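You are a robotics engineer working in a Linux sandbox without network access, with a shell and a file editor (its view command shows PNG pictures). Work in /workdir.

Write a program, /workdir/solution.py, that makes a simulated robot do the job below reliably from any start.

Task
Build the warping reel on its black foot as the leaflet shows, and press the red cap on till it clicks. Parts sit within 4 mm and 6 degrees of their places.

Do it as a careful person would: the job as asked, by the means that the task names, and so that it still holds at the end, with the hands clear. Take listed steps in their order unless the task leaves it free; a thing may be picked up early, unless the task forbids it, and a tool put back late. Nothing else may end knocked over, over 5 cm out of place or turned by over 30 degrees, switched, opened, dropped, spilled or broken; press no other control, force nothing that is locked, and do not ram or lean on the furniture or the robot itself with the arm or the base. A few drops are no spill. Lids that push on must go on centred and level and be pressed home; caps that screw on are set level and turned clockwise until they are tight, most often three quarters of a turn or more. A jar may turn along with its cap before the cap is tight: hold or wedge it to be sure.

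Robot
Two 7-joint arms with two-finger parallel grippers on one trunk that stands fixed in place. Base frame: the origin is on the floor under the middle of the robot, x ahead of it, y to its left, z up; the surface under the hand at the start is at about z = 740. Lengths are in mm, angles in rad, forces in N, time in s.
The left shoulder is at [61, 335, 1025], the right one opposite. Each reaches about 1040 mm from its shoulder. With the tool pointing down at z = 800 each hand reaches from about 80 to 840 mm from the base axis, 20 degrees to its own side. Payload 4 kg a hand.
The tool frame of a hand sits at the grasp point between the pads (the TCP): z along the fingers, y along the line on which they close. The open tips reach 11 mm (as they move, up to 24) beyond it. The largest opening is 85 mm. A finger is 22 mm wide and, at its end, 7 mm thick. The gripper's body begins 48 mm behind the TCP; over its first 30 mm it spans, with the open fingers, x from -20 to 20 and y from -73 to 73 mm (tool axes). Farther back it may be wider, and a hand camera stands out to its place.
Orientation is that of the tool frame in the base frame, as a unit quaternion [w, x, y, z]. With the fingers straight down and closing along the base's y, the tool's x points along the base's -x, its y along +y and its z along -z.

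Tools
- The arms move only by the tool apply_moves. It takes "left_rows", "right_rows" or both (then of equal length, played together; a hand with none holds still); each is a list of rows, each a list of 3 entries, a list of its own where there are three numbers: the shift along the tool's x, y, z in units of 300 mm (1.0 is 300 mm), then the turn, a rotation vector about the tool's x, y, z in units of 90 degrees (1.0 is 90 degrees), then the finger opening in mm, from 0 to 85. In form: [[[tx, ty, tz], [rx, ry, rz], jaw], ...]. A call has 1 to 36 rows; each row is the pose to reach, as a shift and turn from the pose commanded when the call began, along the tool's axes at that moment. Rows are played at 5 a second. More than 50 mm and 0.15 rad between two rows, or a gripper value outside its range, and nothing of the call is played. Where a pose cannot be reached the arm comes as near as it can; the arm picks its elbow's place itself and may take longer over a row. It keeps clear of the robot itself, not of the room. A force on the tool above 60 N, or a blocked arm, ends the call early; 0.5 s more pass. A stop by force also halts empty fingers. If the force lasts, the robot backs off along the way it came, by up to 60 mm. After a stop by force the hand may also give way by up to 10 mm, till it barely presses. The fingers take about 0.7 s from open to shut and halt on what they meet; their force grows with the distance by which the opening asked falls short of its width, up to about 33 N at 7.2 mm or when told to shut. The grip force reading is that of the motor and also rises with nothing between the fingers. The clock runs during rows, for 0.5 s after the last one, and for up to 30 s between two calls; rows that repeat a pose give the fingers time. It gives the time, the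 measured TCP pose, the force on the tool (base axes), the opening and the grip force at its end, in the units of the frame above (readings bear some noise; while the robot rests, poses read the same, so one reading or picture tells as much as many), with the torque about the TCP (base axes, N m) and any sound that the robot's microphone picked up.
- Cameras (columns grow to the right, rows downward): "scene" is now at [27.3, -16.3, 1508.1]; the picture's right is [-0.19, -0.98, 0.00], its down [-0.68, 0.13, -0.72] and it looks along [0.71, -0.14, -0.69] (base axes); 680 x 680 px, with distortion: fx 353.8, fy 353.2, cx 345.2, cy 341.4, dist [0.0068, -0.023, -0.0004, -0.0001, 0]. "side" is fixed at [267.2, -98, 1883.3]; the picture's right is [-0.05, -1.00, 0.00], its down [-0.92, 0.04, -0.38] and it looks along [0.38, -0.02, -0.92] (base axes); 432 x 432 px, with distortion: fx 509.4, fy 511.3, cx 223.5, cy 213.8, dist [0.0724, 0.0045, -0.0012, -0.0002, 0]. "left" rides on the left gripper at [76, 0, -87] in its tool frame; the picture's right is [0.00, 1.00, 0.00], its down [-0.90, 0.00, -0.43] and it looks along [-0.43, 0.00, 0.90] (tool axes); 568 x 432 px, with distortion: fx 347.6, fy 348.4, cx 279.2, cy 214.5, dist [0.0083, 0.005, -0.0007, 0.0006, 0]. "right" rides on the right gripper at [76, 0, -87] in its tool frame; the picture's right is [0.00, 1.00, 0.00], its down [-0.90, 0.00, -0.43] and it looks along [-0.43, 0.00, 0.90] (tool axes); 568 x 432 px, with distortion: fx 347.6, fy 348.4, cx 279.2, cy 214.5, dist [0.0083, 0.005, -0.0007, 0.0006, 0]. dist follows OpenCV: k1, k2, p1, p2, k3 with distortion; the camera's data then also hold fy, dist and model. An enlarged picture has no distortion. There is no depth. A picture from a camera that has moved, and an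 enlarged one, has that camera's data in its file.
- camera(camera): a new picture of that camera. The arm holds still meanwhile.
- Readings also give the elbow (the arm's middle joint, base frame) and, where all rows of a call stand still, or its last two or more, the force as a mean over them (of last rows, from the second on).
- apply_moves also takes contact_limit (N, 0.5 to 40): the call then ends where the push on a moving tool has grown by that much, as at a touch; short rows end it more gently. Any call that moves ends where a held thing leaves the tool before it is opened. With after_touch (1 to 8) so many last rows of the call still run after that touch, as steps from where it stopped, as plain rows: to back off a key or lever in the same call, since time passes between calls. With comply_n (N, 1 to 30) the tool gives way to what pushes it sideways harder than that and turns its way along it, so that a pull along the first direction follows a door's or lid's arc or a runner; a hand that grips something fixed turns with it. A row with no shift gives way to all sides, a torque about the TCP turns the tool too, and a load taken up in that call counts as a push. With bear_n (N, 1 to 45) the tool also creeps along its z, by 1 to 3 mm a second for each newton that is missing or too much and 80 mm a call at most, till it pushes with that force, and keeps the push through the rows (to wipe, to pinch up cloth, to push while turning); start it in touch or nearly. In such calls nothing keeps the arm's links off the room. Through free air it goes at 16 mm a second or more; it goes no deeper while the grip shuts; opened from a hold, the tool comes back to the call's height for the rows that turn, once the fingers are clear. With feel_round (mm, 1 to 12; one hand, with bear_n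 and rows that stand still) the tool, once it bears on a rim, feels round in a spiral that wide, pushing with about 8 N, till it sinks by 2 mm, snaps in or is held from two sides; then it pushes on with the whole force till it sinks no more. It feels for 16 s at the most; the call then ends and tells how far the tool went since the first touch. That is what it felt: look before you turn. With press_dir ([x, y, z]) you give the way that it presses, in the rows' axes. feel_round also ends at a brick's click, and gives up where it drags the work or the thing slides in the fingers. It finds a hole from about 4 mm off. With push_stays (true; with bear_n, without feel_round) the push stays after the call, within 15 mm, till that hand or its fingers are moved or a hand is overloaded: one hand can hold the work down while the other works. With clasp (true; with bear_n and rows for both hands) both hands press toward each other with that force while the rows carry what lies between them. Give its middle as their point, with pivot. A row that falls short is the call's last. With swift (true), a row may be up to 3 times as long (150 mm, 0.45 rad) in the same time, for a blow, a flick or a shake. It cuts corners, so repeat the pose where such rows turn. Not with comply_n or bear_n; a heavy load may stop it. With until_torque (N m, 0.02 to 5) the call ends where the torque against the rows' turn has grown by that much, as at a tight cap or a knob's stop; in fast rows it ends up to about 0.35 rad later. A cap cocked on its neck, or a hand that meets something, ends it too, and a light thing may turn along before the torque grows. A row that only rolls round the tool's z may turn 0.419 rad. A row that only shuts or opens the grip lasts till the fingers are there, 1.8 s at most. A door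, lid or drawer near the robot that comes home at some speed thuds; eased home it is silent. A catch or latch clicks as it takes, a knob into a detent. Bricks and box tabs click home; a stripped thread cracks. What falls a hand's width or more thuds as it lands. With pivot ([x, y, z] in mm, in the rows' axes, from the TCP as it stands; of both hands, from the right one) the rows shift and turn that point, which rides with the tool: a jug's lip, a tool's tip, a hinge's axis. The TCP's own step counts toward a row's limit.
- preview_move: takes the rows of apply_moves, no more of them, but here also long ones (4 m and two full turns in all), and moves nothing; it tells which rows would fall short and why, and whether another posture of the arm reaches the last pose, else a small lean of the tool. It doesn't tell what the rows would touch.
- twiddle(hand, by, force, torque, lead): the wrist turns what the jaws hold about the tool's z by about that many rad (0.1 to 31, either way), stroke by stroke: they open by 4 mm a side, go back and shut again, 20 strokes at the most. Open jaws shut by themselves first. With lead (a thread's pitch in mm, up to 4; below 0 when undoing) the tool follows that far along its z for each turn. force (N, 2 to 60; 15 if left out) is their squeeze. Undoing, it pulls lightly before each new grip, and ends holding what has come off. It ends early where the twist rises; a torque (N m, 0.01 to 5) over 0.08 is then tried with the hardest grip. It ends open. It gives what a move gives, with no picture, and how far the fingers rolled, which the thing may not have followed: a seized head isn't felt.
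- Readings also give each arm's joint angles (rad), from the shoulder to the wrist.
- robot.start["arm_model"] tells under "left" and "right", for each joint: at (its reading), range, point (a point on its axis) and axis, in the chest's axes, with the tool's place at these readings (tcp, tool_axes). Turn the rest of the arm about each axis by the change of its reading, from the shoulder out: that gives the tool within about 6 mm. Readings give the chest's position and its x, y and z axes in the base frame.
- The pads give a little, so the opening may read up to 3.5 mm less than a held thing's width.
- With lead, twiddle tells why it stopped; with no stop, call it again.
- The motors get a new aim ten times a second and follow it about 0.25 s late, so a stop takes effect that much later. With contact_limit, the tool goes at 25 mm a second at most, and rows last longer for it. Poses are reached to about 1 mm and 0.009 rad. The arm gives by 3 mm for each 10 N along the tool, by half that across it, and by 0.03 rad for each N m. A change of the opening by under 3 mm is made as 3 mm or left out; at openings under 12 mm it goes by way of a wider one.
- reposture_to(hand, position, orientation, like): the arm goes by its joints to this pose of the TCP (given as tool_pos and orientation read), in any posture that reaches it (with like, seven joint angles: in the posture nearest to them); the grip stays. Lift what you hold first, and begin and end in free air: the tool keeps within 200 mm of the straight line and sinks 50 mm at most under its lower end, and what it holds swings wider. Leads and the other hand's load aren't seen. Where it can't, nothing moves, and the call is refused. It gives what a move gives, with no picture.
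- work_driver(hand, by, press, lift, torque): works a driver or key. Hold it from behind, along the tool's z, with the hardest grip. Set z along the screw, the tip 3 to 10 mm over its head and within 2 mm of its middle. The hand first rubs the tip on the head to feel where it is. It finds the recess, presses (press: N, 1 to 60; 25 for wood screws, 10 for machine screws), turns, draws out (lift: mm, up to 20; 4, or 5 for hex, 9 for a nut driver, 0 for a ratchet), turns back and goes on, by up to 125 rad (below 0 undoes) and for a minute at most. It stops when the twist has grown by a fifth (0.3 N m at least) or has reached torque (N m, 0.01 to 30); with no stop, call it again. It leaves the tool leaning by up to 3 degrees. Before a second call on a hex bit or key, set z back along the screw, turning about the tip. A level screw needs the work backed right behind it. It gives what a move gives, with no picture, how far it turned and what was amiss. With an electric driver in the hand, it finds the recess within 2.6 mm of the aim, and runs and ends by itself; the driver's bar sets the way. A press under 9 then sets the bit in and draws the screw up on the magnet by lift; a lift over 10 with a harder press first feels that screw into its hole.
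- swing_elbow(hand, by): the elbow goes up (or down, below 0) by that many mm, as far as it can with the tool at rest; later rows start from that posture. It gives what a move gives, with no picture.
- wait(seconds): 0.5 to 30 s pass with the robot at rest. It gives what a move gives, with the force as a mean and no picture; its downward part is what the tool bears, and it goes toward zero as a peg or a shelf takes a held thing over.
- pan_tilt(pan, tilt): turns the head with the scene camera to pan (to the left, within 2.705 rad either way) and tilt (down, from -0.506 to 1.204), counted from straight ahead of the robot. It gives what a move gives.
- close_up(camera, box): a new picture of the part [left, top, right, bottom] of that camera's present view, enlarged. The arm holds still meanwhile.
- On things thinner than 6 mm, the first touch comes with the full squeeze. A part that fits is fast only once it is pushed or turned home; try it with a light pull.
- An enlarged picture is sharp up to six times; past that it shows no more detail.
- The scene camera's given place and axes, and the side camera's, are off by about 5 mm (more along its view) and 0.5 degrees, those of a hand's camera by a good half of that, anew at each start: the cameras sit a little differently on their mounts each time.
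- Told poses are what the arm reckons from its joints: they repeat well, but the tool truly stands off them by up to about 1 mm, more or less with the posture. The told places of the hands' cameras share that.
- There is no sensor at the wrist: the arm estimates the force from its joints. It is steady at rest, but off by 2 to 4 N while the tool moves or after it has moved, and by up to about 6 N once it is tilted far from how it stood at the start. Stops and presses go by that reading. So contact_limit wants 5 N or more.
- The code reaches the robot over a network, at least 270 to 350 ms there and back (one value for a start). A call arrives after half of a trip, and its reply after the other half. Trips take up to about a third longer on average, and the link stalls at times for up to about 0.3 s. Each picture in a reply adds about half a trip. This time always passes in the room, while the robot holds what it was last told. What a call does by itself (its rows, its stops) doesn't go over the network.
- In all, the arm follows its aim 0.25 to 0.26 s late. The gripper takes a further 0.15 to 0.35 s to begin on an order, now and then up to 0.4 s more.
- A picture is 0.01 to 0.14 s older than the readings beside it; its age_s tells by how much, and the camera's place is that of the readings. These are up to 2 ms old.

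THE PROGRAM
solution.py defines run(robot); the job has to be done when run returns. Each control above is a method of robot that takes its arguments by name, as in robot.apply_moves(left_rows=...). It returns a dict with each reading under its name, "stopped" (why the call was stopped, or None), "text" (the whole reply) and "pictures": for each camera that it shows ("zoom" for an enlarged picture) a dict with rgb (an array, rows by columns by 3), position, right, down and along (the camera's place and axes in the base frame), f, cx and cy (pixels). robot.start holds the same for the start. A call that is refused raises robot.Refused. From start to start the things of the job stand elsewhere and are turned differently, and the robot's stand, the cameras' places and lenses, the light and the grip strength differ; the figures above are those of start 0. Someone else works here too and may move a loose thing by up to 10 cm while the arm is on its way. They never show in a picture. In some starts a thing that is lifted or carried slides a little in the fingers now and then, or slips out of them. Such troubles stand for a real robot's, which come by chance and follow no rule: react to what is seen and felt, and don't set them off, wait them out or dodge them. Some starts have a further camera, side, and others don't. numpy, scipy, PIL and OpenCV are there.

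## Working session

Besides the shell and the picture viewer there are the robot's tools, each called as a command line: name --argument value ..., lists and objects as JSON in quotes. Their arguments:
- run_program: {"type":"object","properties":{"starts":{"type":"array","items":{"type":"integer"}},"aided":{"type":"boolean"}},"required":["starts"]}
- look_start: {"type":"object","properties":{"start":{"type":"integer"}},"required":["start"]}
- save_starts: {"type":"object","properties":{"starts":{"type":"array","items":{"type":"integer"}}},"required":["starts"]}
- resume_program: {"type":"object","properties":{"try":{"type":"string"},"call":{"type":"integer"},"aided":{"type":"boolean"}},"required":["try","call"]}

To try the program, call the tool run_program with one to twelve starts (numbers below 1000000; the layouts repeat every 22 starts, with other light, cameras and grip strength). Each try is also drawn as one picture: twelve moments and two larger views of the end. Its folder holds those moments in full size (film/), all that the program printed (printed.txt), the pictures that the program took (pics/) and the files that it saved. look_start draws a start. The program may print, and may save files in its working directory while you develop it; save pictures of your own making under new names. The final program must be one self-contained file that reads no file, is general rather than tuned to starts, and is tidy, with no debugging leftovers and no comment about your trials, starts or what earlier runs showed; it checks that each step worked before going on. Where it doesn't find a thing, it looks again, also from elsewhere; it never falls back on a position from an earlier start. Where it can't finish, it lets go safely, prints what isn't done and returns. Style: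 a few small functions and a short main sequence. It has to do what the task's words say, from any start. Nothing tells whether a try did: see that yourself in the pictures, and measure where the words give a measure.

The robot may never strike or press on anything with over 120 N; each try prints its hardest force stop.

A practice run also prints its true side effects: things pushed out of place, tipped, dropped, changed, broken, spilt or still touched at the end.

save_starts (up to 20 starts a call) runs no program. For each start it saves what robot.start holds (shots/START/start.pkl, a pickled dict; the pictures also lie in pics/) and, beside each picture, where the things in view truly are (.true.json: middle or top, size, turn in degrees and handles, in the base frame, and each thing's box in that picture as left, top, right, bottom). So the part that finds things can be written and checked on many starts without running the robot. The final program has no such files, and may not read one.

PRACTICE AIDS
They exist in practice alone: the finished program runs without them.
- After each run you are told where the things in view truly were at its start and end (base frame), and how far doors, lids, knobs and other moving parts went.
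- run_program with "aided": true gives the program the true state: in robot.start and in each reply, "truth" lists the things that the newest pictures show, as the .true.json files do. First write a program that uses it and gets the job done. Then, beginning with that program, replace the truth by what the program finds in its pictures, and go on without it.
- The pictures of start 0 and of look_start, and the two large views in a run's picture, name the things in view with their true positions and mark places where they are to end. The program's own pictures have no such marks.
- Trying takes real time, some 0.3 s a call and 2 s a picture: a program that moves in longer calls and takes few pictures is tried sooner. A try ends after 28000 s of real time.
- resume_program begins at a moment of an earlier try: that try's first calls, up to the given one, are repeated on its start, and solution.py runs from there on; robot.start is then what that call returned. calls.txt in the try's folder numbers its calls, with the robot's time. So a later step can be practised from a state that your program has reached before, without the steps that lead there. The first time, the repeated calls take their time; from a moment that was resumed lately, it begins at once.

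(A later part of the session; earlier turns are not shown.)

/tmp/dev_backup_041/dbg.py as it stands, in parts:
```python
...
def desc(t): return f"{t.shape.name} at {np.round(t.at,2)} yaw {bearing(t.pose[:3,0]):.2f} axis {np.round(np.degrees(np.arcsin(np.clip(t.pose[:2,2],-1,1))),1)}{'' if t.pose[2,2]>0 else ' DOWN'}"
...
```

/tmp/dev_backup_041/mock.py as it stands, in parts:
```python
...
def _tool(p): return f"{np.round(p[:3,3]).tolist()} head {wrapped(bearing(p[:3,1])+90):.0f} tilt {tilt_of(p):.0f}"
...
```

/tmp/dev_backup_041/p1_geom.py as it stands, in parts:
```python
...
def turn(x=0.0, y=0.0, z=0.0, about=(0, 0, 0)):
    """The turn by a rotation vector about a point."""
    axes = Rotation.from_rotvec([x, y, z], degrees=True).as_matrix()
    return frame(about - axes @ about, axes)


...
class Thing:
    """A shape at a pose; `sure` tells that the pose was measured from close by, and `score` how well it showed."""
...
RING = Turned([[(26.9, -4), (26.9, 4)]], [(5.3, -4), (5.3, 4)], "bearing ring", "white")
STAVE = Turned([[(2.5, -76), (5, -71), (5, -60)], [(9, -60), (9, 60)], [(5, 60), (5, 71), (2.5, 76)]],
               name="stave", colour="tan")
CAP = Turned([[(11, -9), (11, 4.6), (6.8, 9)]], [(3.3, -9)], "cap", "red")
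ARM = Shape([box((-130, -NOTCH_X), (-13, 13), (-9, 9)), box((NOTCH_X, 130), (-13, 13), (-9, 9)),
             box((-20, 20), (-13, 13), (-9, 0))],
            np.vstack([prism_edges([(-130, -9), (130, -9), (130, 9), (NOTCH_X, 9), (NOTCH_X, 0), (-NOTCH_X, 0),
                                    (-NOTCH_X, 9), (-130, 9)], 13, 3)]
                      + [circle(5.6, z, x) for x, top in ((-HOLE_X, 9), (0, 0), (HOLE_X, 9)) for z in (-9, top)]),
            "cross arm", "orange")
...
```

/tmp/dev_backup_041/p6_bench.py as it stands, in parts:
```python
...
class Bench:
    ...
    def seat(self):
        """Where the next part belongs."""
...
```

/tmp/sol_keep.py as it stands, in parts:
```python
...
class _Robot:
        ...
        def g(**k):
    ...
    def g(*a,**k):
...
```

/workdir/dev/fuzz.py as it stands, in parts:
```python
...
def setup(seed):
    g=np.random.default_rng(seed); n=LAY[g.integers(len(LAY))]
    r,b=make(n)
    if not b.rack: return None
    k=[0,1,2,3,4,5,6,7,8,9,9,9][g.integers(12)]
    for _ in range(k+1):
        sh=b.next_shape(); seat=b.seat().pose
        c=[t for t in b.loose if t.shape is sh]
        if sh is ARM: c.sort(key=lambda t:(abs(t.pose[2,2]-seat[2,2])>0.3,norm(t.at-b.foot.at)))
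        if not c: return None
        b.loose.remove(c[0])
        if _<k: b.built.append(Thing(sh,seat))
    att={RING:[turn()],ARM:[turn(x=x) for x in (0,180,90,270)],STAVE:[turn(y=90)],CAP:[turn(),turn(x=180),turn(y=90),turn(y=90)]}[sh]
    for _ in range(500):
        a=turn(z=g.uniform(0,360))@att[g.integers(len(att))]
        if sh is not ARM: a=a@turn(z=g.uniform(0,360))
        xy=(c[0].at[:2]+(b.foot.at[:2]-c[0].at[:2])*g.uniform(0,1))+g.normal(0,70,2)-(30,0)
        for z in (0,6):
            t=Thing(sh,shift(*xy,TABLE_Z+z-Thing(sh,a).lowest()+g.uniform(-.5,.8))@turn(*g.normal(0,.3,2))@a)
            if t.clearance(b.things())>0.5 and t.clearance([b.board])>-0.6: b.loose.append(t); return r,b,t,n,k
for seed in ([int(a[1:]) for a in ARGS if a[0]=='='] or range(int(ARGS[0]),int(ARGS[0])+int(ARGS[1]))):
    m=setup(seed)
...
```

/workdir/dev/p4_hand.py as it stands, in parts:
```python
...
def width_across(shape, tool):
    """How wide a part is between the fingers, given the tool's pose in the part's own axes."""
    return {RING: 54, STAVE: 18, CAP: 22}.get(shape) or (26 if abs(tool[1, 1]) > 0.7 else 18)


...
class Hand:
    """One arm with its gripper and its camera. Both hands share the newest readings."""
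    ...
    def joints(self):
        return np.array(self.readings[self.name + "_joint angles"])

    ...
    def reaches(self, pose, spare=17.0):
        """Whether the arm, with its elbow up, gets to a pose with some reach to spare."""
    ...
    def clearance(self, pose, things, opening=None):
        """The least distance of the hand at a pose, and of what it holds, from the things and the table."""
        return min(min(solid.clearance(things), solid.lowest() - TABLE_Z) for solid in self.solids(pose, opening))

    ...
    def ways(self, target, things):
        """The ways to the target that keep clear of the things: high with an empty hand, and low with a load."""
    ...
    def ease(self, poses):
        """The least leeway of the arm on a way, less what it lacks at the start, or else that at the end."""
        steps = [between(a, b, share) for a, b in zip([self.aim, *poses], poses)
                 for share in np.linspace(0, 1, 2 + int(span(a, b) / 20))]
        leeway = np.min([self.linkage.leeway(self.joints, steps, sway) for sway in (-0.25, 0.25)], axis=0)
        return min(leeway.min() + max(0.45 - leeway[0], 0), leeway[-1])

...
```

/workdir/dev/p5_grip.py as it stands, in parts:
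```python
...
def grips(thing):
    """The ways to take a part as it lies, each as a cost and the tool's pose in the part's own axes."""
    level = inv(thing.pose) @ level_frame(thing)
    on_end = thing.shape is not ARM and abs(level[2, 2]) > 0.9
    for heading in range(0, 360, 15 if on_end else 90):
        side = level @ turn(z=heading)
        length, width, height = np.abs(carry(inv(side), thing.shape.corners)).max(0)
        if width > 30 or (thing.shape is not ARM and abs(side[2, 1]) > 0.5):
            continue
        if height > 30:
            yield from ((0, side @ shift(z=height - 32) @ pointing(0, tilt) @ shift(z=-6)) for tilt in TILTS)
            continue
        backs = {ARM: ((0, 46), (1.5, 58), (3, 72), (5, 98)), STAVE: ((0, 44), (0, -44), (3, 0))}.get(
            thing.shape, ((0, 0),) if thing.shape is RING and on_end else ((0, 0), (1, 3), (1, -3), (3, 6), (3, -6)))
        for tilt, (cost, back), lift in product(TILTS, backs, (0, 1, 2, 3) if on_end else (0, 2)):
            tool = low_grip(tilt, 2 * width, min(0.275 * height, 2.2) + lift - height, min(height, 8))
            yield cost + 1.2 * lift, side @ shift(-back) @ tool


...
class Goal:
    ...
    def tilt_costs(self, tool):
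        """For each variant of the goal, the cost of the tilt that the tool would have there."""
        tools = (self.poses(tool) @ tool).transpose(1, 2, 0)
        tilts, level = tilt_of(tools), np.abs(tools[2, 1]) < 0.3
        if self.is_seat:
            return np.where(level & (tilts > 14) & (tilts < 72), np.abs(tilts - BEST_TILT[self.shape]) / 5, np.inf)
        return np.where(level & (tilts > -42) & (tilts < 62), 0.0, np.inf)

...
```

```bash
cd /workdir; export OMP_NUM_THREADS=1 OPENBLAS_NUM_THREADS=1; (python3 dev/fuzz.py =43 =49 =1018 =1040 -v > /tmp/f1.txt 2>&1 & python3 dev/fuzz.py =30 =7 =1019 =1022 =1041 -v > /tmp/f2.txt 2>&1; wait); cat /tmp/f[12].txt | grep -v "reposture False \[-0.61" | cut -c1-200
```

```text
  take cross arm at [501.16 139.49 753.48] yaw 15.76 axis [ 15.8 -74.2] left [448.0, 125.0, 766.0] head 16 tilt 48
there is no place to put the cross arm down
the cross arm can't be brought to its seat with this grip
the cross arm can't be brought to its seat with this grip
there is no place to put the cross arm down
     put cross arm at [501.16 139.49 753.55] yaw 15.76 axis [ 15.8 -74.2] [448.0, 125.0, 766.0] head 16 tilt 48
43 FAIL lay 9 k 7 cross arm at [501.16 139.49 753.48] yaw 15.76 axis [ 15.8 -74.2] from foot 212 reel gap 25 other gap 30 t 60 cpu 2 least 0.23 []
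  take stave at [ 752.2  -227.96  754.68] yaw -43.67 axis [43.7 46.3] right [781.0, -198.0, 773.0] head 46 tilt 8
there is no place to put the stave down
the stave can't be brought to its seat with this grip
the stave can't be brought to its seat with this grip
there is no place to put the stave down
     put stave at [ 752.2  -227.96  749.03] yaw -43.67 axis [43.7 46.3] [781.0, -198.0, 767.0] head 46 tilt 8
49 FAIL lay 0 k 4 stave at [ 752.2  -227.96  754.68] yaw -43.67 axis [43.7 46.3] from foot 108 reel gap 10 other gap 4 t 35 cpu 32 least 0.96 []
  take cross arm at [527.   -54.61 752.52] yaw 29.74 axis [-29.7  60.3] DOWN left [479.0, -82.0, 766.0] head 30 tilt 48
there is no place to put the cross arm down
the cross arm can't be brought to its seat with this grip
the cross arm can't be brought to its seat with this grip
there is no place to put the cross arm down
     put cross arm at [527.   -54.61 753.77] yaw 29.74 axis [-29.7  60.3] DOWN [479.0, -82.0, 767.0] head 30 tilt 48
1018 FAIL lay 17 k 7 cross arm at [527.   -54.61 752.52] yaw 29.74 axis [-29.7  60.3] DOWN from foot 159 reel gap 9 other gap 30 t 47 cpu 1 least 0.54 []
  take cap at [ 460.77 -157.98  749.02] yaw 35.79 axis [ 0.5 -0. ] DOWN left [450.0, -147.0, 766.0] head -47 tilt 48
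there is no place to put the cap down
the cap can't be brought to its seat with this grip
the cap can't be brought to its seat with this grip
there is no place to put the cap down
     put cap at [ 460.77 -157.98  749.06] yaw 35.79 axis [ 0.5 -0. ] DOWN [450.0, -147.0, 766.0] head -47 tilt 48
1040 FAIL lay 4 k 9 cap at [ 460.77 -157.98  749.02] yaw 35.79 axis [ 0.5 -0. ] DOWN from foot 281 reel gap 30 other gap 30 t 50 cpu 6 least 0.41 []
  take cross arm at [623.8  126.72 755.65] yaw -35.17 axis [-0.5 -0.1] right [578.0, 159.0, 771.0] head -35 tilt 55
     put cross arm at [ 470. -200.  870.] yaw 0.00 axis [90.  0.] [485.0, -200.0, 923.0] head 0 tilt -35
  take cross arm at [ 470. -200.  870.] yaw 0.00 axis [90.  0.] left [467.0, -200.0, 973.0] head -180 tilt -35
there is no free way for the right hand
there is no free way for the right hand
there is no free way for the right hand
there is no free way for the right hand
30 FAIL lay 1 k 2 cross arm at [623.8  126.72 755.65] yaw -35.17 axis [-0.5 -0.1] from foot 177 reel gap 30 other gap 20 t 60 cpu 21 least -0.29 []
  take cross arm at [609.45 165.19 759.11] yaw -37.00 axis [-37. -53.] DOWN left [566.0, 198.0, 772.0] head -37 tilt 48
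     put cross arm at [470. 200. 870.] yaw 0.00 axis [90.  0.] [470.0, 213.0, 923.0] head 90 tilt -42
  take cross arm at [470. 200. 870.] yaw 0.00 axis [90.  0.] left [473.0, 200.0, 973.0] head 0 tilt -28
there is no free way for the left hand
     put cross arm at [686.  -42.  919.5] yaw -55.00 axis [ 0. -0.] [627.0, 43.0, 922.0] head -55 tilt 62
7 OK   lay 19 k 7 cross arm at [609.45 165.19 759.11] yaw -37.00 axis [-37. -53.] DOWN from foot 221 reel gap 30 other gap 30 t 88 cpu 7 least 0.33 []
  take cross arm at [609.99  20.98 755.64] yaw -108.70 axis [-0.3 -0. ] DOWN left [627.0, 71.0, 774.0] head -109 tilt 35
there is no free way for the left hand
     put cross arm at [671.  -93.  781.5] yaw 25.00 axis [-0. -0.] DOWN [623.0, -115.0, 800.0] head 25 tilt 35
1019 OK   lay 5 k 2 cross arm at [609.99  20.98 755.64] yaw -108.70 axis [-0.3 -0. ] DOWN from foot 129 reel gap 3 other gap 7 t 81 cpu 3 least 0.59 []
  take bearing ring at [ 413.06 -368.22  743.69] yaw -157.76 axis [0.1 0.4] right [411.0, -360.0, 761.0] head -73 tilt 55
there is no free way for the right hand
  take bearing ring at [ 413.06 -368.22  743.69] yaw -157.76 axis [0.1 0.4] right [409.0, -375.0, 761.0] head 62 tilt 55
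     put bearing ring at [ 581.  -207.   768.5] yaw 109.81 axis [-0.  0.] [574.0, -203.0, 786.0] head -30 tilt 55
1022 OK   lay 16 k 0 bearing ring at [ 413.06 -368.22  743.69] yaw -157.76 axis [0.1 0.4] from foot 233 reel gap 30 other gap 30 t 86 cpu 12 least 0.33 []
there is no cap that can be taken
there is no cap that can be taken
there is no cap that can be taken
1041 FAIL lay 17 k 9 cap at [642.53  17.79 749.42] yaw -55.83 axis [ 0.  -0.1] from foot 111 reel gap 16 other gap 30 t 204 cpu 7 least 1.04 []
```

```bash
cd /workdir; export OMP_NUM_THREADS=1 OPENBLAS_NUM_THREADS=1; python3 - <<'E' > /tmp/fz_dbg.py
s=open('/workdir/dev/fuzz.py').read()
s=s.replace("for seed in (","""_hw=Hand.has_way
def hw(h,target,things):
    ws=list(islice(h.ways(target,things),18)); print('      has_way',_tool(h.aim),'->',_tool(target),len(ws),[round(h.ease(w),2) for w in ws][:8],'joints',h.joints.tolist(),'clear',round(h.clearance(h.aim,things),1),round(h.clearance(target,things),1),h.reaches(h.aim),h.reaches(target)); return _hw(h,target,things)
Hand.has_way=hw
_es=Hand.easiest
def es(h,target,things,onward):
    w,e=_es(h,target,things,onward)
    if e<0.1: print('      easiest',h.name,_tool(h.aim),'->',_tool(target),w and len(w),round(e,2),'joints',h.joints.tolist(),'clear',round(h.clearance(h.aim,things),1),round(h.clearance(target,things),1),h.reaches(h.aim),h.reaches(target))
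    return w,e
Hand.easiest=es
_pd=put_down
def put_down(b,h,*g):
    print('   put_down',[desc(Thing(x.shape,x.pose)) for x in g],_tool(h.aim)); return _pd(b,h,*g)
for seed in (""",1)
print(s)
E
(python3 /tmp/fz_dbg.py =43 =49 =1018 =1040 -v > /tmp/f1.txt 2>&1 & python3 /tmp/fz_dbg.py =30 =7 =1019 =1022 -v > /tmp/f2.txt 2>&1; wait); cat /tmp/f[12].txt | grep -v "reposture False \[-0.61" | cut -c1-260 | awk '!seen[$0]++' | head -90
```

```text
  take cross arm at [501.16 139.49 753.48] yaw 15.76 axis [ 15.8 -74.2] left [448.0, 125.0, 766.0] head 16 tilt 48
   put_down ['cross arm at [470. 200. 870.] yaw 0.00 axis [90.  0.]'] [448.0, 125.0, 811.0] head 16 tilt 48
there is no place to put the cross arm down
the cross arm can't be brought to its seat with this grip
   put_down [] [448.0, 125.0, 811.0] head 16 tilt 48
     put cross arm at [501.16 139.49 753.55] yaw 15.76 axis [ 15.8 -74.2] [448.0, 125.0, 766.0] head 16 tilt 48
43 FAIL lay 9 k 7 cross arm at [501.16 139.49 753.48] yaw 15.76 axis [ 15.8 -74.2] from foot 212 reel gap 25 other gap 30 t 60 cpu 3 least 0.23 []
  take stave at [ 752.2  -227.96  754.68] yaw -43.67 axis [43.7 46.3] right [781.0, -198.0, 773.0] head 46 tilt 8
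   put_down ['stave at [470. 200. 749.] yaw 0.00 axis [90.  0.]'] [781.0, -198.0, 778.0] head 46 tilt 8
      has_way [781.0, -198.0, 778.0] head 46 tilt 8 -> [512.0, 200.0, 792.0] head -0 tilt 8 0 [] joints [0.115, 1.225, -0.101, 0.623, 0.009, 1.184, 0.66] clear 4.0 25.1 True True
      has_way [781.0, -198.0, 778.0] head 46 tilt 8 -> [512.0, -300.0, 792.0] head -0 tilt 8 0 [] joints [0.115, 1.225, -0.101, 0.623, 0.009, 1.184, 0.66] clear 4.0 25.1 True True
      has_way [781.0, -198.0, 778.0] head 46 tilt 8 -> [470.0, 242.0, 792.0] head 90 tilt 8 0 [] joints [0.115, 1.225, -0.101, 0.623, 0.009, 1.184, 0.66] clear 4.0 25.1 True True
      has_way [781.0, -198.0, 778.0] head 46 tilt 8 -> [470.0, -158.0, 792.0] head 90 tilt 8 0 [] joints [0.115, 1.225, -0.101, 0.623, 0.009, 1.184, 0.66] clear 4.0 25.1 True True
      has_way [781.0, -198.0, 778.0] head 46 tilt 8 -> [499.0, 229.0, 792.0] head 45 tilt 8 0 [] joints [0.115, 1.225, -0.101, 0.623, 0.009, 1.184, 0.66] clear 4.0 25.1 True True
      has_way [781.0, -198.0, 778.0] head 46 tilt 8 -> [499.0, -171.0, 792.0] head 45 tilt 8 0 [] joints [0.115, 1.225, -0.101, 0.623, 0.009, 1.184, 0.66] clear 4.0 25.1 True True
      has_way [781.0, -198.0, 778.0] head 46 tilt 8 -> [441.0, 229.0, 792.0] head 135 tilt 8 0 [] joints [0.115, 1.225, -0.101, 0.623, 0.009, 1.184, 0.66] clear 4.0 25.1 True True
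      has_way [781.0, -198.0, 778.0] head 46 tilt 8 -> [499.0, -229.0, 792.0] head -45 tilt 8 0 [] joints [0.115, 1.225, -0.101, 0.623, 0.009, 1.184, 0.66] clear 4.0 25.1 True True
there is no place to put the stave down
the stave can't be brought to its seat with this grip
   put_down [] [781.0, -198.0, 778.0] head 46 tilt 8
     put stave at [ 752.2  -227.96  749.03] yaw -43.67 axis [43.7 46.3] [781.0, -198.0, 767.0] head 46 tilt 8
49 FAIL lay 0 k 4 stave at [ 752.2  -227.96  754.68] yaw -43.67 axis [43.7 46.3] from foot 108 reel gap 10 other gap 4 t 35 cpu 82 least 0.96 []
  take cross arm at [527.   -54.61 752.52] yaw 29.74 axis [-29.7  60.3] DOWN left [479.0, -82.0, 766.0] head 30 tilt 48
   put_down ['cross arm at [470. 400. 870.] yaw 0.00 axis [90.  0.]'] [479.0, -82.0, 776.0] head 30 tilt 48
   put_down [] [479.0, -82.0, 776.0] head 30 tilt 48
     put cross arm at [527.   -54.61 753.77] yaw 29.74 axis [-29.7  60.3] DOWN [479.0, -82.0, 767.0] head 30 tilt 48
1018 FAIL lay 17 k 7 cross arm at [527.   -54.61 752.52] yaw 29.74 axis [-29.7  60.3] DOWN from foot 159 reel gap 9 other gap 30 t 47 cpu 2 least 0.54 []
  take cap at [ 460.77 -157.98  749.02] yaw 35.79 axis [ 0.5 -0. ] DOWN left [450.0, -147.0, 766.0] head -47 tilt 48
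   put_down ['cap at [ 470. -300.  751.] yaw 0.00 axis [90.  0.]'] [450.0, -147.0, 811.0] head -47 tilt 48
there is no place to put the cap down
the cap can't be brought to its seat with this grip
   put_down [] [450.0, -147.0, 811.0] head -47 tilt 48
     put cap at [ 460.77 -157.98  749.06] yaw 35.79 axis [ 0.5 -0. ] DOWN [450.0, -147.0, 766.0] head -47 tilt 48
1040 FAIL lay 4 k 9 cap at [ 460.77 -157.98  749.02] yaw 35.79 axis [ 0.5 -0. ] DOWN from foot 281 reel gap 30 other gap 30 t 50 cpu 8 least 0.41 []
  take cross arm at [623.8  126.72 755.65] yaw -35.17 axis [-0.5 -0.1] right [578.0, 159.0, 771.0] head -35 tilt 55
   put_down ['cross arm at [ 470. -200.  870.] yaw 0.00 axis [90.  0.]'] [578.0, 159.0, 816.0] head -35 tilt 55
      has_way [578.0, 159.0, 816.0] head -35 tilt 55 -> [485.0, -200.0, 950.0] head 0 tilt -35 11 [np.float64(0.15), np.float64(0.02), np.float64(0.18), np.float64(0.19), np.float64(-0.02), np.float64(0.23), np.float64(0.28), np.float64(0.27)] joints [1.04, 1.
     put cross arm at [ 470. -200.  870.] yaw 0.00 axis [90.  0.] [485.0, -200.0, 923.0] head 0 tilt -35
  take cross arm at [ 470. -200.  870.] yaw 0.00 axis [90.  0.] left [467.0, -200.0, 973.0] head -180 tilt -35
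      easiest right [504.0, -200.0, 950.0] head 0 tilt -35 -> [400.0, -560.0, 1030.0] head -30 tilt 15 None -inf joints [-0.087, 1.04, -0.852, 0.908, 0.383, 1.951, -0.597] clear 6.0 30.0 True True
      easiest right [504.0, -200.0, 995.0] head 0 tilt -35 -> [400.0, -560.0, 1030.0] head -30 tilt 15 5 -0.2 joints [-0.067, 1.003, -0.86, 0.82, 0.365, 2.058, -0.598] clear 6.0 30.0 False True
there is no free way for the right hand
      easiest right [504.0, -200.0, 1025.0] head 0 tilt -35 -> [400.0, -560.0, 1030.0] head -30 tilt 15 5 -0.24 joints [-0.047, 0.984, -0.862, 0.745, 0.357, 2.137, -0.597] clear 11.1 30.0 False True
30 FAIL lay 1 k 2 cross arm at [623.8  126.72 755.65] yaw -35.17 axis [-0.5 -0.1] from foot 177 reel gap 30 other gap 20 t 60 cpu 33 least -0.29 []
  take cross arm at [609.45 165.19 759.11] yaw -37.00 axis [-37. -53.] DOWN left [566.0, 198.0, 772.0] head -37 tilt 48
   put_down ['cross arm at [470. 200. 870.] yaw 0.00 axis [90.  0.]'] [566.0, 198.0, 817.0] head -37 tilt 48
      has_way [566.0, 198.0, 817.0] head -37 tilt 48 -> [470.0, 213.0, 950.0] head 90 tilt -42 18 [np.float64(0.91), np.float64(1.19), np.float64(1.17), np.float64(-0.81), np.float64(-0.74), np.float64(0.82), np.float64(1.04), np.float64(1.02)] joints [-0.135,
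     put cross arm at [470. 200. 870.] yaw 0.00 axis [90.  0.] [470.0, 213.0, 923.0] head 90 tilt -42
  take cross arm at [470. 200. 870.] yaw 0.00 axis [90.  0.] left [473.0, 200.0, 973.0] head 0 tilt -28
      easiest left [470.0, 234.0, 947.0] head 90 tilt -42 -> [473.0, 200.0, 1048.0] head 0 tilt -28 6 0.09 joints [-0.867, 0.699, -0.934, 1.825, -0.239, 0.911, -1.367] clear 10.5 18.1 True True
      easiest left [473.0, 200.0, 1018.0] head 0 tilt -28 -> [658.0, 64.0, 968.0] head -55 tilt 62 None -inf joints [0.082, 0.704, -0.307, 1.075, 0.03, 1.848, -0.364] clear 30.0 22.0 True True
there is no free way for the left hand
     put cross arm at [686.  -42.  919.5] yaw -55.00 axis [ 0. -0.] [627.0, 43.0, 922.0] head -55 tilt 62
7 OK   lay 19 k 7 cross arm at [609.45 165.19 759.11] yaw -37.00 axis [-37. -53.] DOWN from foot 221 reel gap 30 other gap 30 t 88 cpu 11 least 0.33 []
  take cross arm at [609.99  20.98 755.64] yaw -108.70 axis [-0.3 -0. ] DOWN left [627.0, 71.0, 774.0] head -109 tilt 35
      easiest left [627.0, 71.0, 779.0] head -109 tilt 35 -> [610.0, -88.0, 983.0] head 25 tilt 35 None -inf joints [0.076, 1.113, -0.151, 1.082, -0.52, 1.13, 2.013] clear 3.4 15.0 True True
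      easiest left [627.0, 71.0, 784.0] head -109 tilt 35 -> [610.0, -88.0, 983.0] head 25 tilt 35 None -inf joints [0.076, 1.105, -0.151, 1.082, -0.519, 1.136, 2.008] clear -0.7 15.0 True True
      easiest left [627.0, 71.0, 784.0] head -109 tilt 35 -> [580.0, -100.0, 983.0] head 25 tilt 35 None -inf joints [0.076, 1.105, -0.151, 1.082, -0.519, 1.136, 2.008] clear -0.7 16.5 True True
     put cross arm at [671.  -93.  781.5] yaw 25.00 axis [-0. -0.] DOWN [623.0, -115.0, 800.0] head 25 tilt 35
1019 OK   lay 5 k 2 cross arm at [609.99  20.98 755.64] yaw -108.70 axis [-0.3 -0. ] DOWN from foot 129 reel gap 3 other gap 7 t 81 cpu 5 least 0.59 []
  take bearing ring at [ 413.06 -368.22  743.69] yaw -157.76 axis [0.1 0.4] right [411.0, -360.0, 761.0] head -73 tilt 55
      easiest right [321.0, -400.0, 829.0] head 75 tilt 28 -> [411.0, -360.0, 803.0] head -73 tilt 55 6 -0.03 joints [-1.051, 0.524, -0.382, 2.29, -0.447, 0.62, 2.398] clear 30.0 30.0 True True
      easiest right [400.0, -560.0, 1030.0] head -30 tilt 15 -> [411.0, -360.0, 803.0] head -73 tilt 55 6 -0.15 joints [-0.612, 0.09, 0.006, 1.855, -0.031, 0.936, 0.109] clear 30.0 30.0 True True
  take bearing ring at [ 413.06 -368.22  743.69] yaw -157.76 axis [0.1 0.4] right [409.0, -375.0, 761.0] head 62 tilt 55
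      easiest right [400.0, -560.0, 1030.0] head -30 tilt 15 -> [409.0, -375.0, 803.0] head 62 tilt 55 8 0.07 joints [-0.612, 0.09, 0.006, 1.855, -0.031, 0.936, 0.109] clear 30.0 30.0 True True
      easiest right [400.0, -560.0, 1138.0] head -30 tilt 15 -> [409.0, -375.0, 803.0] head 62 tilt 55 8 0.09 joints [-0.608, 0.038, 0.01, 1.558, -0.026, 1.285, 0.098] clear 30.0 30.0 True True
     put bearing ring at [ 581.  -207.   768.5] yaw 109.81 axis [-0.  0.] [574.0, -203.0, 786.0] head -30 tilt 55
1022 OK   lay 16 k 0 bearing ring at [ 413.06 -368.22  743.69] yaw -157.76 axis [0.1 0.4] from foot 233 reel gap 30 other gap 30 t 86 cpu 16 least 0.33 []
```

```bash
cd /workdir; for f in $(grep -l "TROUBLE.*slipped" runs/0[1-4]*/printed.txt); do echo == $f $(grep -m1 "fixtures" $f | cut -c1-50); awk '/TAKE/&&!w{t=$0} /took/&&!w{k=$0} /TROUBLE.*slipped/{print t; print substr(k,1,40); print; w=1; next} w&&/TAKE/{print; w=0}' $f | cut -c1-130; done
```

```text
== runs/013_start12/printed.txt [25s #6] fixtures foot [545.3, -22.5, 740.0] yaw 0
[236s #89] TAKE cross arm [606.8, 212.6, 751.8] yaw 1.3 lean [-0.0, -1.1] DOWN at [554.4, 211.8, 770.4] head 1 tilt 28
[256s #98] took left 25.9 at [555.3, 211
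[290s #112] TROUBLE the cross arm slipped out of the fingers
== runs/016_start2/printed.txt [27s #6] fixtures foot [660.4, -186.3, 740.0] yaw
[293s #105] TAKE cross arm [710.9, 109.7, 756.5] yaw -3.3 lean [-0.1, 0.5] DOWN at [658.0, 112.6, 774.8] head -3 tilt 35
[310s #112] took left 26.0 at [658.6, 11
[316s #113] TROUBLE the cross arm slipped out of the fingers
[338s #120] TAKE cross arm [669.3, -122.7, 800.3] yaw -80.6 lean [1.9, -1.2] DOWN at [677.4, -174.6, 819.8] head 99 tilt 34
== runs/024_start14/printed.txt [27s #6] fixtures foot [677.7, -106.7, 740.0] yaw
[251s #92] TAKE cross arm [714.3, 163.0, 755.9] yaw 0.5 lean [-0.0, -0.1] DOWN at [661.3, 162.5, 774.2] head 1 tilt 35
[213s #74] took left 26.0 at [662.0, 105
[272s #102] TROUBLE the cross arm slipped out of the fingers
[310s #113] TAKE cross arm [712.6, 164.6, 755.0] yaw 1.2 lean [0.0, -0.0] DOWN at [659.6, 163.5, 773.1] head 1 tilt 35
== runs/024_start19/printed.txt [24s #6] fixtures foot [684.8, -44.8, 740.0] yaw -
[492s #222] TAKE cross arm [667.0, 315.6, 755.2] yaw 3.4 lean [0.2, -1.1] at [614.1, 312.1, 773.5] head 3 tilt 35
[513s #232] took left 25.9 at [614.2, 31
[518s #233] TROUBLE the cross arm slipped out of the fingers
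[537s #240] TAKE cross arm [676.2, 232.4, 754.2] yaw -7.6 lean [-0.1, -0.7] at [623.7, 239.2, 772.5] head -8 tilt 35
== runs/024_start24/printed.txt [25s #6] fixtures foot [641.3, -178.6, 740.0] yaw
[193s #69] TAKE cross arm [700.1, 39.2, 754.6] yaw -5.8 lean [-0.3, -0.0] at [647.3, 44.6, 772.6] head -6 tilt 35
[140s #45] took right 51.9 at [632.7, -3
[216s #78] TROUBLE the cross arm slipped out of the fingers
[259s #91] TAKE cross arm [696.2, 44.6, 754.5] yaw -5.8 lean [-0.2, 0.0] at [643.4, 50.0, 772.5] head -6 tilt 35
== runs/028_start25/printed.txt [30s #8] fixtures foot [702.5, -1.3, 740.0] yaw -0
[553s #247] TAKE cross arm [722.8, 318.9, 755.2] yaw -4.0 lean [0.0, 0.5] DOWN at [669.9, 322.4, 773.4] head -4 tilt 35
[566s #254] took left 25.9 at [671.6, 32
[569s #255] TROUBLE the cross arm slipped out of the fingers
[606s #265] TAKE cross arm [693.6, 257.1, 754.8] yaw 2.8 lean [0.1, 1.3] DOWN at [640.6, 254.2, 772.8] head 3 tilt 35
== runs/031_start231/printed.txt [28s #6] fixtures foot [656.5, 53.4, 740.0] yaw -0
[521s #207] TAKE stave [766.7, -240.4, 824.7] yaw -0.0 lean [0.6, 0.4] at [764.4, -240.4, 874.0] head 7 tilt 27
[539s #215] took right 18.0 at [764.7, -
[543s #216] TROUBLE the stave slipped out of the fingers
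[649s #236] TAKE stave [589.7, -40.5, 759.2] yaw 73.5 lean [16.5, 71.2] at [578.2, -78.7, 772.2] head 73 tilt 19
== runs/031_start234/printed.txt [27s #6] fixtures foot [699.0, -124.5, 740.0] yaw
[264s #88] TAKE cross arm [712.9, 162.3, 754.9] yaw 0.6 lean [0.3, -0.7] DOWN at [659.8, 161.9, 772.8] head 1 tilt 35
[228s #71] took left 26.1 at [659.8, 106
[288s #100] TROUBLE the cross arm slipped out of the fingers
[329s #111] TAKE cross arm [712.7, 162.4, 754.7] yaw 0.9 lean [0.4, 0.5] DOWN at [659.6, 161.5, 772.5] head 1 tilt 35
== runs/031_start244/printed.txt [28s #6] fixtures foot [649.1, -190.5, 740.0] yaw
[761s #313] TAKE cap [594.8, -400.6, 756.5] yaw 0.0 lean [0.1, 0.0] at [588.6, -399.0, 775.1] head -14 tilt 20
[780s #324] took right 21.6 at [589.0, -
[784s #325] TROUBLE the cap slipped out of the fingers
[824s #339] TAKE cap [574.7, -228.1, 754.3] yaw 0.0 lean [0.3, 0.5] at [569.2, -237.6, 772.1] head 59 tilt 41
== runs/031_start247/printed.txt [21s #6] fixtures foot [668.3, -91.4, 740.0] yaw 0
[255s #88] TAKE cross arm [659.5, 111.5, 755.0] yaw -0.0 lean [-0.0, -1.2] DOWN at [606.5, 111.9, 773.3] head -0 tilt 35
[219s #71] took left 26.0 at [606.0, 55.
[280s #100] TROUBLE the cross arm slipped out of the fingers
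[317s #111] TAKE cross arm [658.0, 111.6, 754.9] yaw -0.5 lean [-0.0, 0.3] DOWN at [605.0, 112.0, 773.2] head -0 tilt 35
== runs/036_start234/printed.txt
[580s #221] TAKE stave [768.6, -388.2, 824.7] yaw 0.3 lean [0.1, -0.1] at [765.8, -388.3, 874.0] head 2 tilt 28
[602s #233] took right 17.9 at [766.1, -
[608s #234] TROUBLE the stave slipped out of the fingers
[645s #245] TAKE stave [462.7, -151.0, 750.6] yaw -177.3 lean [87.0, 2.5] DOWN at [513.7, -148.8, 768.1] head 3 tilt 30
== runs/039_start272/printed.txt [28s #6] fixtures foot [701.0, 34.2, 740.0] yaw -0
[501s #209] TAKE cross arm [654.2, 360.6, 756.2] yaw 1.1 lean [0.1, -1.5] at [601.2, 359.1, 774.5] head 1 tilt 35
[519s #217] took left 26.0 at [600.3, 35
[523s #218] TROUBLE the cross arm slipped out of the fingers
[556s #230] TAKE cross arm [663.3, 368.8, 756.2] yaw -3.5 lean [0.1, -0.4] at [610.4, 372.0, 774.5] head -4 tilt 35
== runs/039_start273/printed.txt [27s #6] fixtures foot [665.6, 21.0, 740.0] yaw 0.
[577s #247] TAKE cross arm [658.2, 417.6, 756.4] yaw -2.2 lean [-0.3, -1.9] DOWN at [605.3, 420.2, 774.8] head -2 tilt 35
[532s #228] took left 25.9 at [602.9, 36
[594s #256] TROUBLE the cross arm slipped out of the fingers
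[640s #273] TAKE cross arm [654.3, 417.2, 755.8] yaw -1.3 lean [0.1, 0.4] DOWN at [601.3, 418.3, 773.9] head -1 tilt 35
```

```bash
cd /workdir; cat > /tmp/e3.py <<'E'
def sub(p,a,b):
    p='/workdir/dev/'+p; s=open(p).read(); assert s.count(a)==1,(p,a,s.count(a)); open(p,'w').write(s.replace(a,b))
sub('p5_grip.py','(tilts > -42) & (tilts < 62)','(tilts > -41) & (tilts < 61)')
sub('p5_grip.py','        if width > 30 or (thing.shape is not ARM and abs(side[2, 1]) > 0.5):\n','        if width > 30:\n')
sub('p4_hand.py','''    return {RING: 54, STAVE: 18, CAP: 22}.get(shape) or (26 if abs(tool[1, 1]) > 0.7 else 18)
''','''    width, height = {RING: (54, 8), ARM: (26, 18), STAVE: (18, 152), CAP: (22, 18)}[shape]
    return height if abs(tool[2, 1]) > 0.7 else width
''')
sub('fuzz.py',"k=[0,1,2,3,4,5,6,7,8,9,9,9][g.integers(12)]","k=[0,1,2,3,4,5,6,7,8,9,9,9][g.integers(12)] if seed<2000 else [3,4,5,6,9,9,9,9][g.integers(8)] if seed<4000 else [0,1,2,7,8][g.integers(5)]")
sub('fuzz.py',"    for _ in range(500):","    if sh is ARM and seed>=4000: att=[turn(x=180*(seat[2,2]<0))]\n    for _ in range(500):")
E
python3 /tmp/e3.py; grep -n "width_across" dev/p*.py | cut -c1-160
export OMP_NUM_THREADS=1 OPENBLAS_NUM_THREADS=1; (timeout 570 python3 dev/fuzz.py =43 =1018 =1040 =41 =1032 =1039 =1017  > /tmp/f1.txt 2>&1 & timeout 570 python3 dev/fuzz.py 4000 200 > /tmp/f2.txt 2>&1; wait); cat /tmp/f1.txt | cut -c1-260;  cat /tmp/f2.txt | grep -c OK; cat /tmp/f2.txt | grep -v "OK .*\[\]$" | cut -c1-300
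```

```text
dev/p4_hand.py:10:def width_across(shape, tool):
dev/p4_hand.py:102:        if self.held and (self.width < width_across(self.held.shape, inv(self.grip)) - 5
dev/p5_grip.py:104:        opening = width_across(self.shape, tool) + 10
dev/p5_grip.py:125:        return onward[alike] + crowding(hand, thing.pose @ tool, width_across(thing.shape, tool) + 13, things, HOVER)
dev/p7_job.py:55:    hand.opening = width_across(shape, tool) + 13
dev/p7_job.py:75:    if abs(hand.width - width_across(shape, tool) + 0.75) > 3.25:
dev/p7_job.py:76:        hand.set_fingers(width_across(shape, tool) + 13)
43 OK   lay 9 k 7 cross arm at [501.16 139.49 753.48] yaw 15.76 axis [ 15.8 -74.2] from foot 212 reel gap 25 other gap 30 t 106 cpu 20 least 0.09 ['there is no free way for the left hand']
1018 OK   lay 17 k 7 cross arm at [527.   -54.61 752.52] yaw 29.74 axis [-29.7  60.3] DOWN from foot 159 reel gap 9 other gap 30 t 105 cpu 18 least 0.06 []
1040 OK   lay 4 k 9 cap at [ 460.77 -157.98  749.02] yaw 35.79 axis [ 0.5 -0. ] DOWN from foot 281 reel gap 30 other gap 30 t 114 cpu 13 least 0.26 []
41 FAIL lay 12 k 9 cap at [662.33 -57.48 751.61] yaw -116.33 axis [ 63.6 -26.4] from foot 122 reel gap 25 other gap 30 t 23 cpu 64 least 1.44 ['there is no cap that can be taken', 'there is no cap that can be taken', 'there is no cap that can be taken']
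1032 OK   lay 7 k 9 cap at [707.81 -92.99 750.61] yaw 83.11 axis [-82.6   7.4] from foot 148 reel gap 17 other gap 23 t 119 cpu 17 least 0.33 []
1039 OK   lay 9 k 9 cap at [ 622.73 -117.82  751.33] yaw 82.97 axis [-83.   7.] DOWN from foot 143 reel gap 30 other gap 7 t 112 cpu 26 least 0.39 ['there is no free way for the left hand']
1017 OK   lay 19 k 9 cap at [ 786.11 -241.13  756.89] yaw -154.68 axis [ 25.7 -64.3] from foot 223 reel gap 30 other gap 2 t 90 cpu 9 least 0.39 []
110
4007 FAIL lay 13 k 2 cross arm at [682.7   60.61 755.24] yaw -25.50 axis [0.  0.2] DOWN from foot 95 reel gap 5 other gap 14 t 54 cpu 22 least 0.93 ['there is no place to put the cross arm down', "the cross arm can't be brought to its seat with this grip", "the cross arm can't be brought to its seat
4021 OK   lay 16 k 7 cross arm at [ 690.63 -120.1   748.68] yaw 84.73 axis [-0.1  0.4] from foot 140 reel gap 10 other gap 30 t 56 cpu 4 least 0.87 ['there is no free way for the left hand']
4052 OK   lay 17 k 0 bearing ring at [ 390.72 -307.68  744.  ] yaw 122.02 axis [-0.3  0.4] from foot 367 reel gap 30 other gap 30 t 85 cpu 12 least 0.23 ['there is no free way for the right hand']
4081 FAIL lay 2 k 8 cross arm at [699.84  -8.41 754.79] yaw -155.71 axis [ 0.1 -0.1] DOWN from foot 176 reel gap 10 other gap 30 t 20 cpu 125 least 1.07 ['there is no cross arm that can be taken', 'there is no cross arm that can be taken', 'there is no cross arm that can be taken']
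4106 FAIL lay 8 k 7 cross arm at [791.36  81.51 749.76] yaw 92.97 axis [-0.2  0.4] from foot 115 reel gap 14 other gap 7 t 18 cpu 3 least 1.48 ['there is no cross arm that can be taken', 'there is no cross arm that can be taken', 'there is no cross arm that can be taken']
```

```bash
cd /workdir && ls dev && wc -l solution.py dev/p*.py && cat dev/build.sh && diff -r /tmp/dev_backup_041 dev | head -300
```

```text
base0.py
brief.sh
brief2.sh
build.sh
dbg.py
ed.py
env.py
footer.py
fuzz.py
margins.py
mc.py
mkstate.py
mock.py
mockall.sh
mont.py
p1_geom.py
p2_vision.py
p3_find.py
p4_hand.py
p5_grip.py
p6_bench.py
p7_job.py
pic.py
  1975 solution.py
   291 dev/p1_geom.py
   266 dev/p2_vision.py
   300 dev/p3_find.py
   346 dev/p4_hand.py
   129 dev/p5_grip.py
   301 dev/p6_bench.py
   352 dev/p7_job.py
     8 dev/pic.py
  3968 total
#!/bin/bash
# build.sh [final | nosave | path/to/bench_N.z]
cd /workdir; cat dev/p[0-9]_*.py > solution.py
if [ "$1" != final ]; then python3 - "$1" <<'E' >> solution.py
import sys,base64,os
a=sys.argv[1]; st=base64.b64encode(open(a,'rb').read()).decode() if os.path.isfile(a) else ''
print(open('dev/footer.py').read().replace('__SAVE__',str(a!='nosave')).replace('__STATE__',st).replace('__DROPS__',os.environ.get('DROPS','{}')))
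E
fi
python3 -c "import ast;ast.parse(open('/workdir/solution.py').read())"; wc -l solution.py
Only in dev: fuzz.py
diff -r /tmp/dev_backup_041/p4_hand.py dev/p4_hand.py
12c12,13
<     return {RING: 54, STAVE: 18, CAP: 22}.get(shape) or (26 if abs(tool[1, 1]) > 0.7 else 18)
---
>     width, height = {RING: (54, 8), ARM: (26, 18), STAVE: (18, 152), CAP: (22, 18)}[shape]
>     return height if abs(tool[2, 1]) > 0.7 else width
244,245d244
<         if best is None:
<             raise Trouble(f"there is no free way for the {self.name} hand")
252c251
<         """The way to the target. If the arm would get wound up on it, its posture is put right first."""
---
>         """The way to the target. A hand that is hemmed in rises first; an arm that would wind up is put right."""
254c253,256
<         if ease < 0.1:
---
>         if way is None and self.aim[2, 3] < TABLE_Z + 250:
>             self.rise(things)
>             way, ease = self.easiest(target, things, onward)
>         if way and ease < 0.1:
261c263
<             raise Trouble(f"the {self.name} arm would run out of travel")
---
>             raise Trouble(f"there is no free way for the {self.name} hand")
271a274,279
> 
>     def rise(self, things):
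>         """Goes straight up by 45 mm, or as far as nothing is over the hand and what it holds."""
>         least = min(self.clearance(self.aim, things), 3) - 1.5
>         way = next((z - 5 for z in range(10, 50, 5) if self.clearance(shift(z=z) @ self.aim, things) < least), 45)
>         self.move(shift(z=way) @ self.aim, step=15)
diff -r /tmp/dev_backup_041/p5_grip.py dev/p5_grip.py
30c30
<         if width > 30 or (thing.shape is not ARM and abs(side[2, 1]) > 0.5):
---
>         if width > 30:
89a90,93
>     def poses(self, tool):
>         """The variants of the goal, with a round part turned so that the jaws of this grip are level in some."""
>         return self.variants @ turn(z=-wrapped(bearing(tool[:3, 1]), 15) * (self.shape is not ARM))
> 
92c96
<         tools = (self.variants @ tool).transpose(1, 2, 0)
---
>         tools = (self.poses(tool) @ tool).transpose(1, 2, 0)
96c100
<         return np.where(level & (tilts > -42) & (tilts < 62), 0.0, np.inf)
---
>         return np.where(level & (tilts > -41) & (tilts < 61), 0.0, np.inf)
102,103c106,107
<                    for cost, pose in zip(self.tilt_costs(tool), self.variants)
<                    if cost < np.inf and hand.reaches(aside(pose @ tool, 180, 70 * self.is_seat, self.rise))]
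---
>                    for cost, pose in zip(self.tilt_costs(tool), self.poses(tool))
>                    if cost < np.inf and hand.reaches(aside(pose @ tool, 180, 70 if self.is_seat else 30, self.rise))]
diff -r /tmp/dev_backup_041/p7_job.py dev/p7_job.py
100c100
<     part, things = hand.held, bench.things()
---
>     part = hand.held
104,106c104
<         least = min(hand.clearance(hand.aim, things), 3) - 1.5
<         way = next((z - 5 for z in range(10, 50, 5) if hand.clearance(shift(z=z) @ hand.aim, things) < least), 45)
<         hand.move(shift(z=way) @ hand.aim, step=15)
---
>         hand.rise(bench.things())
```

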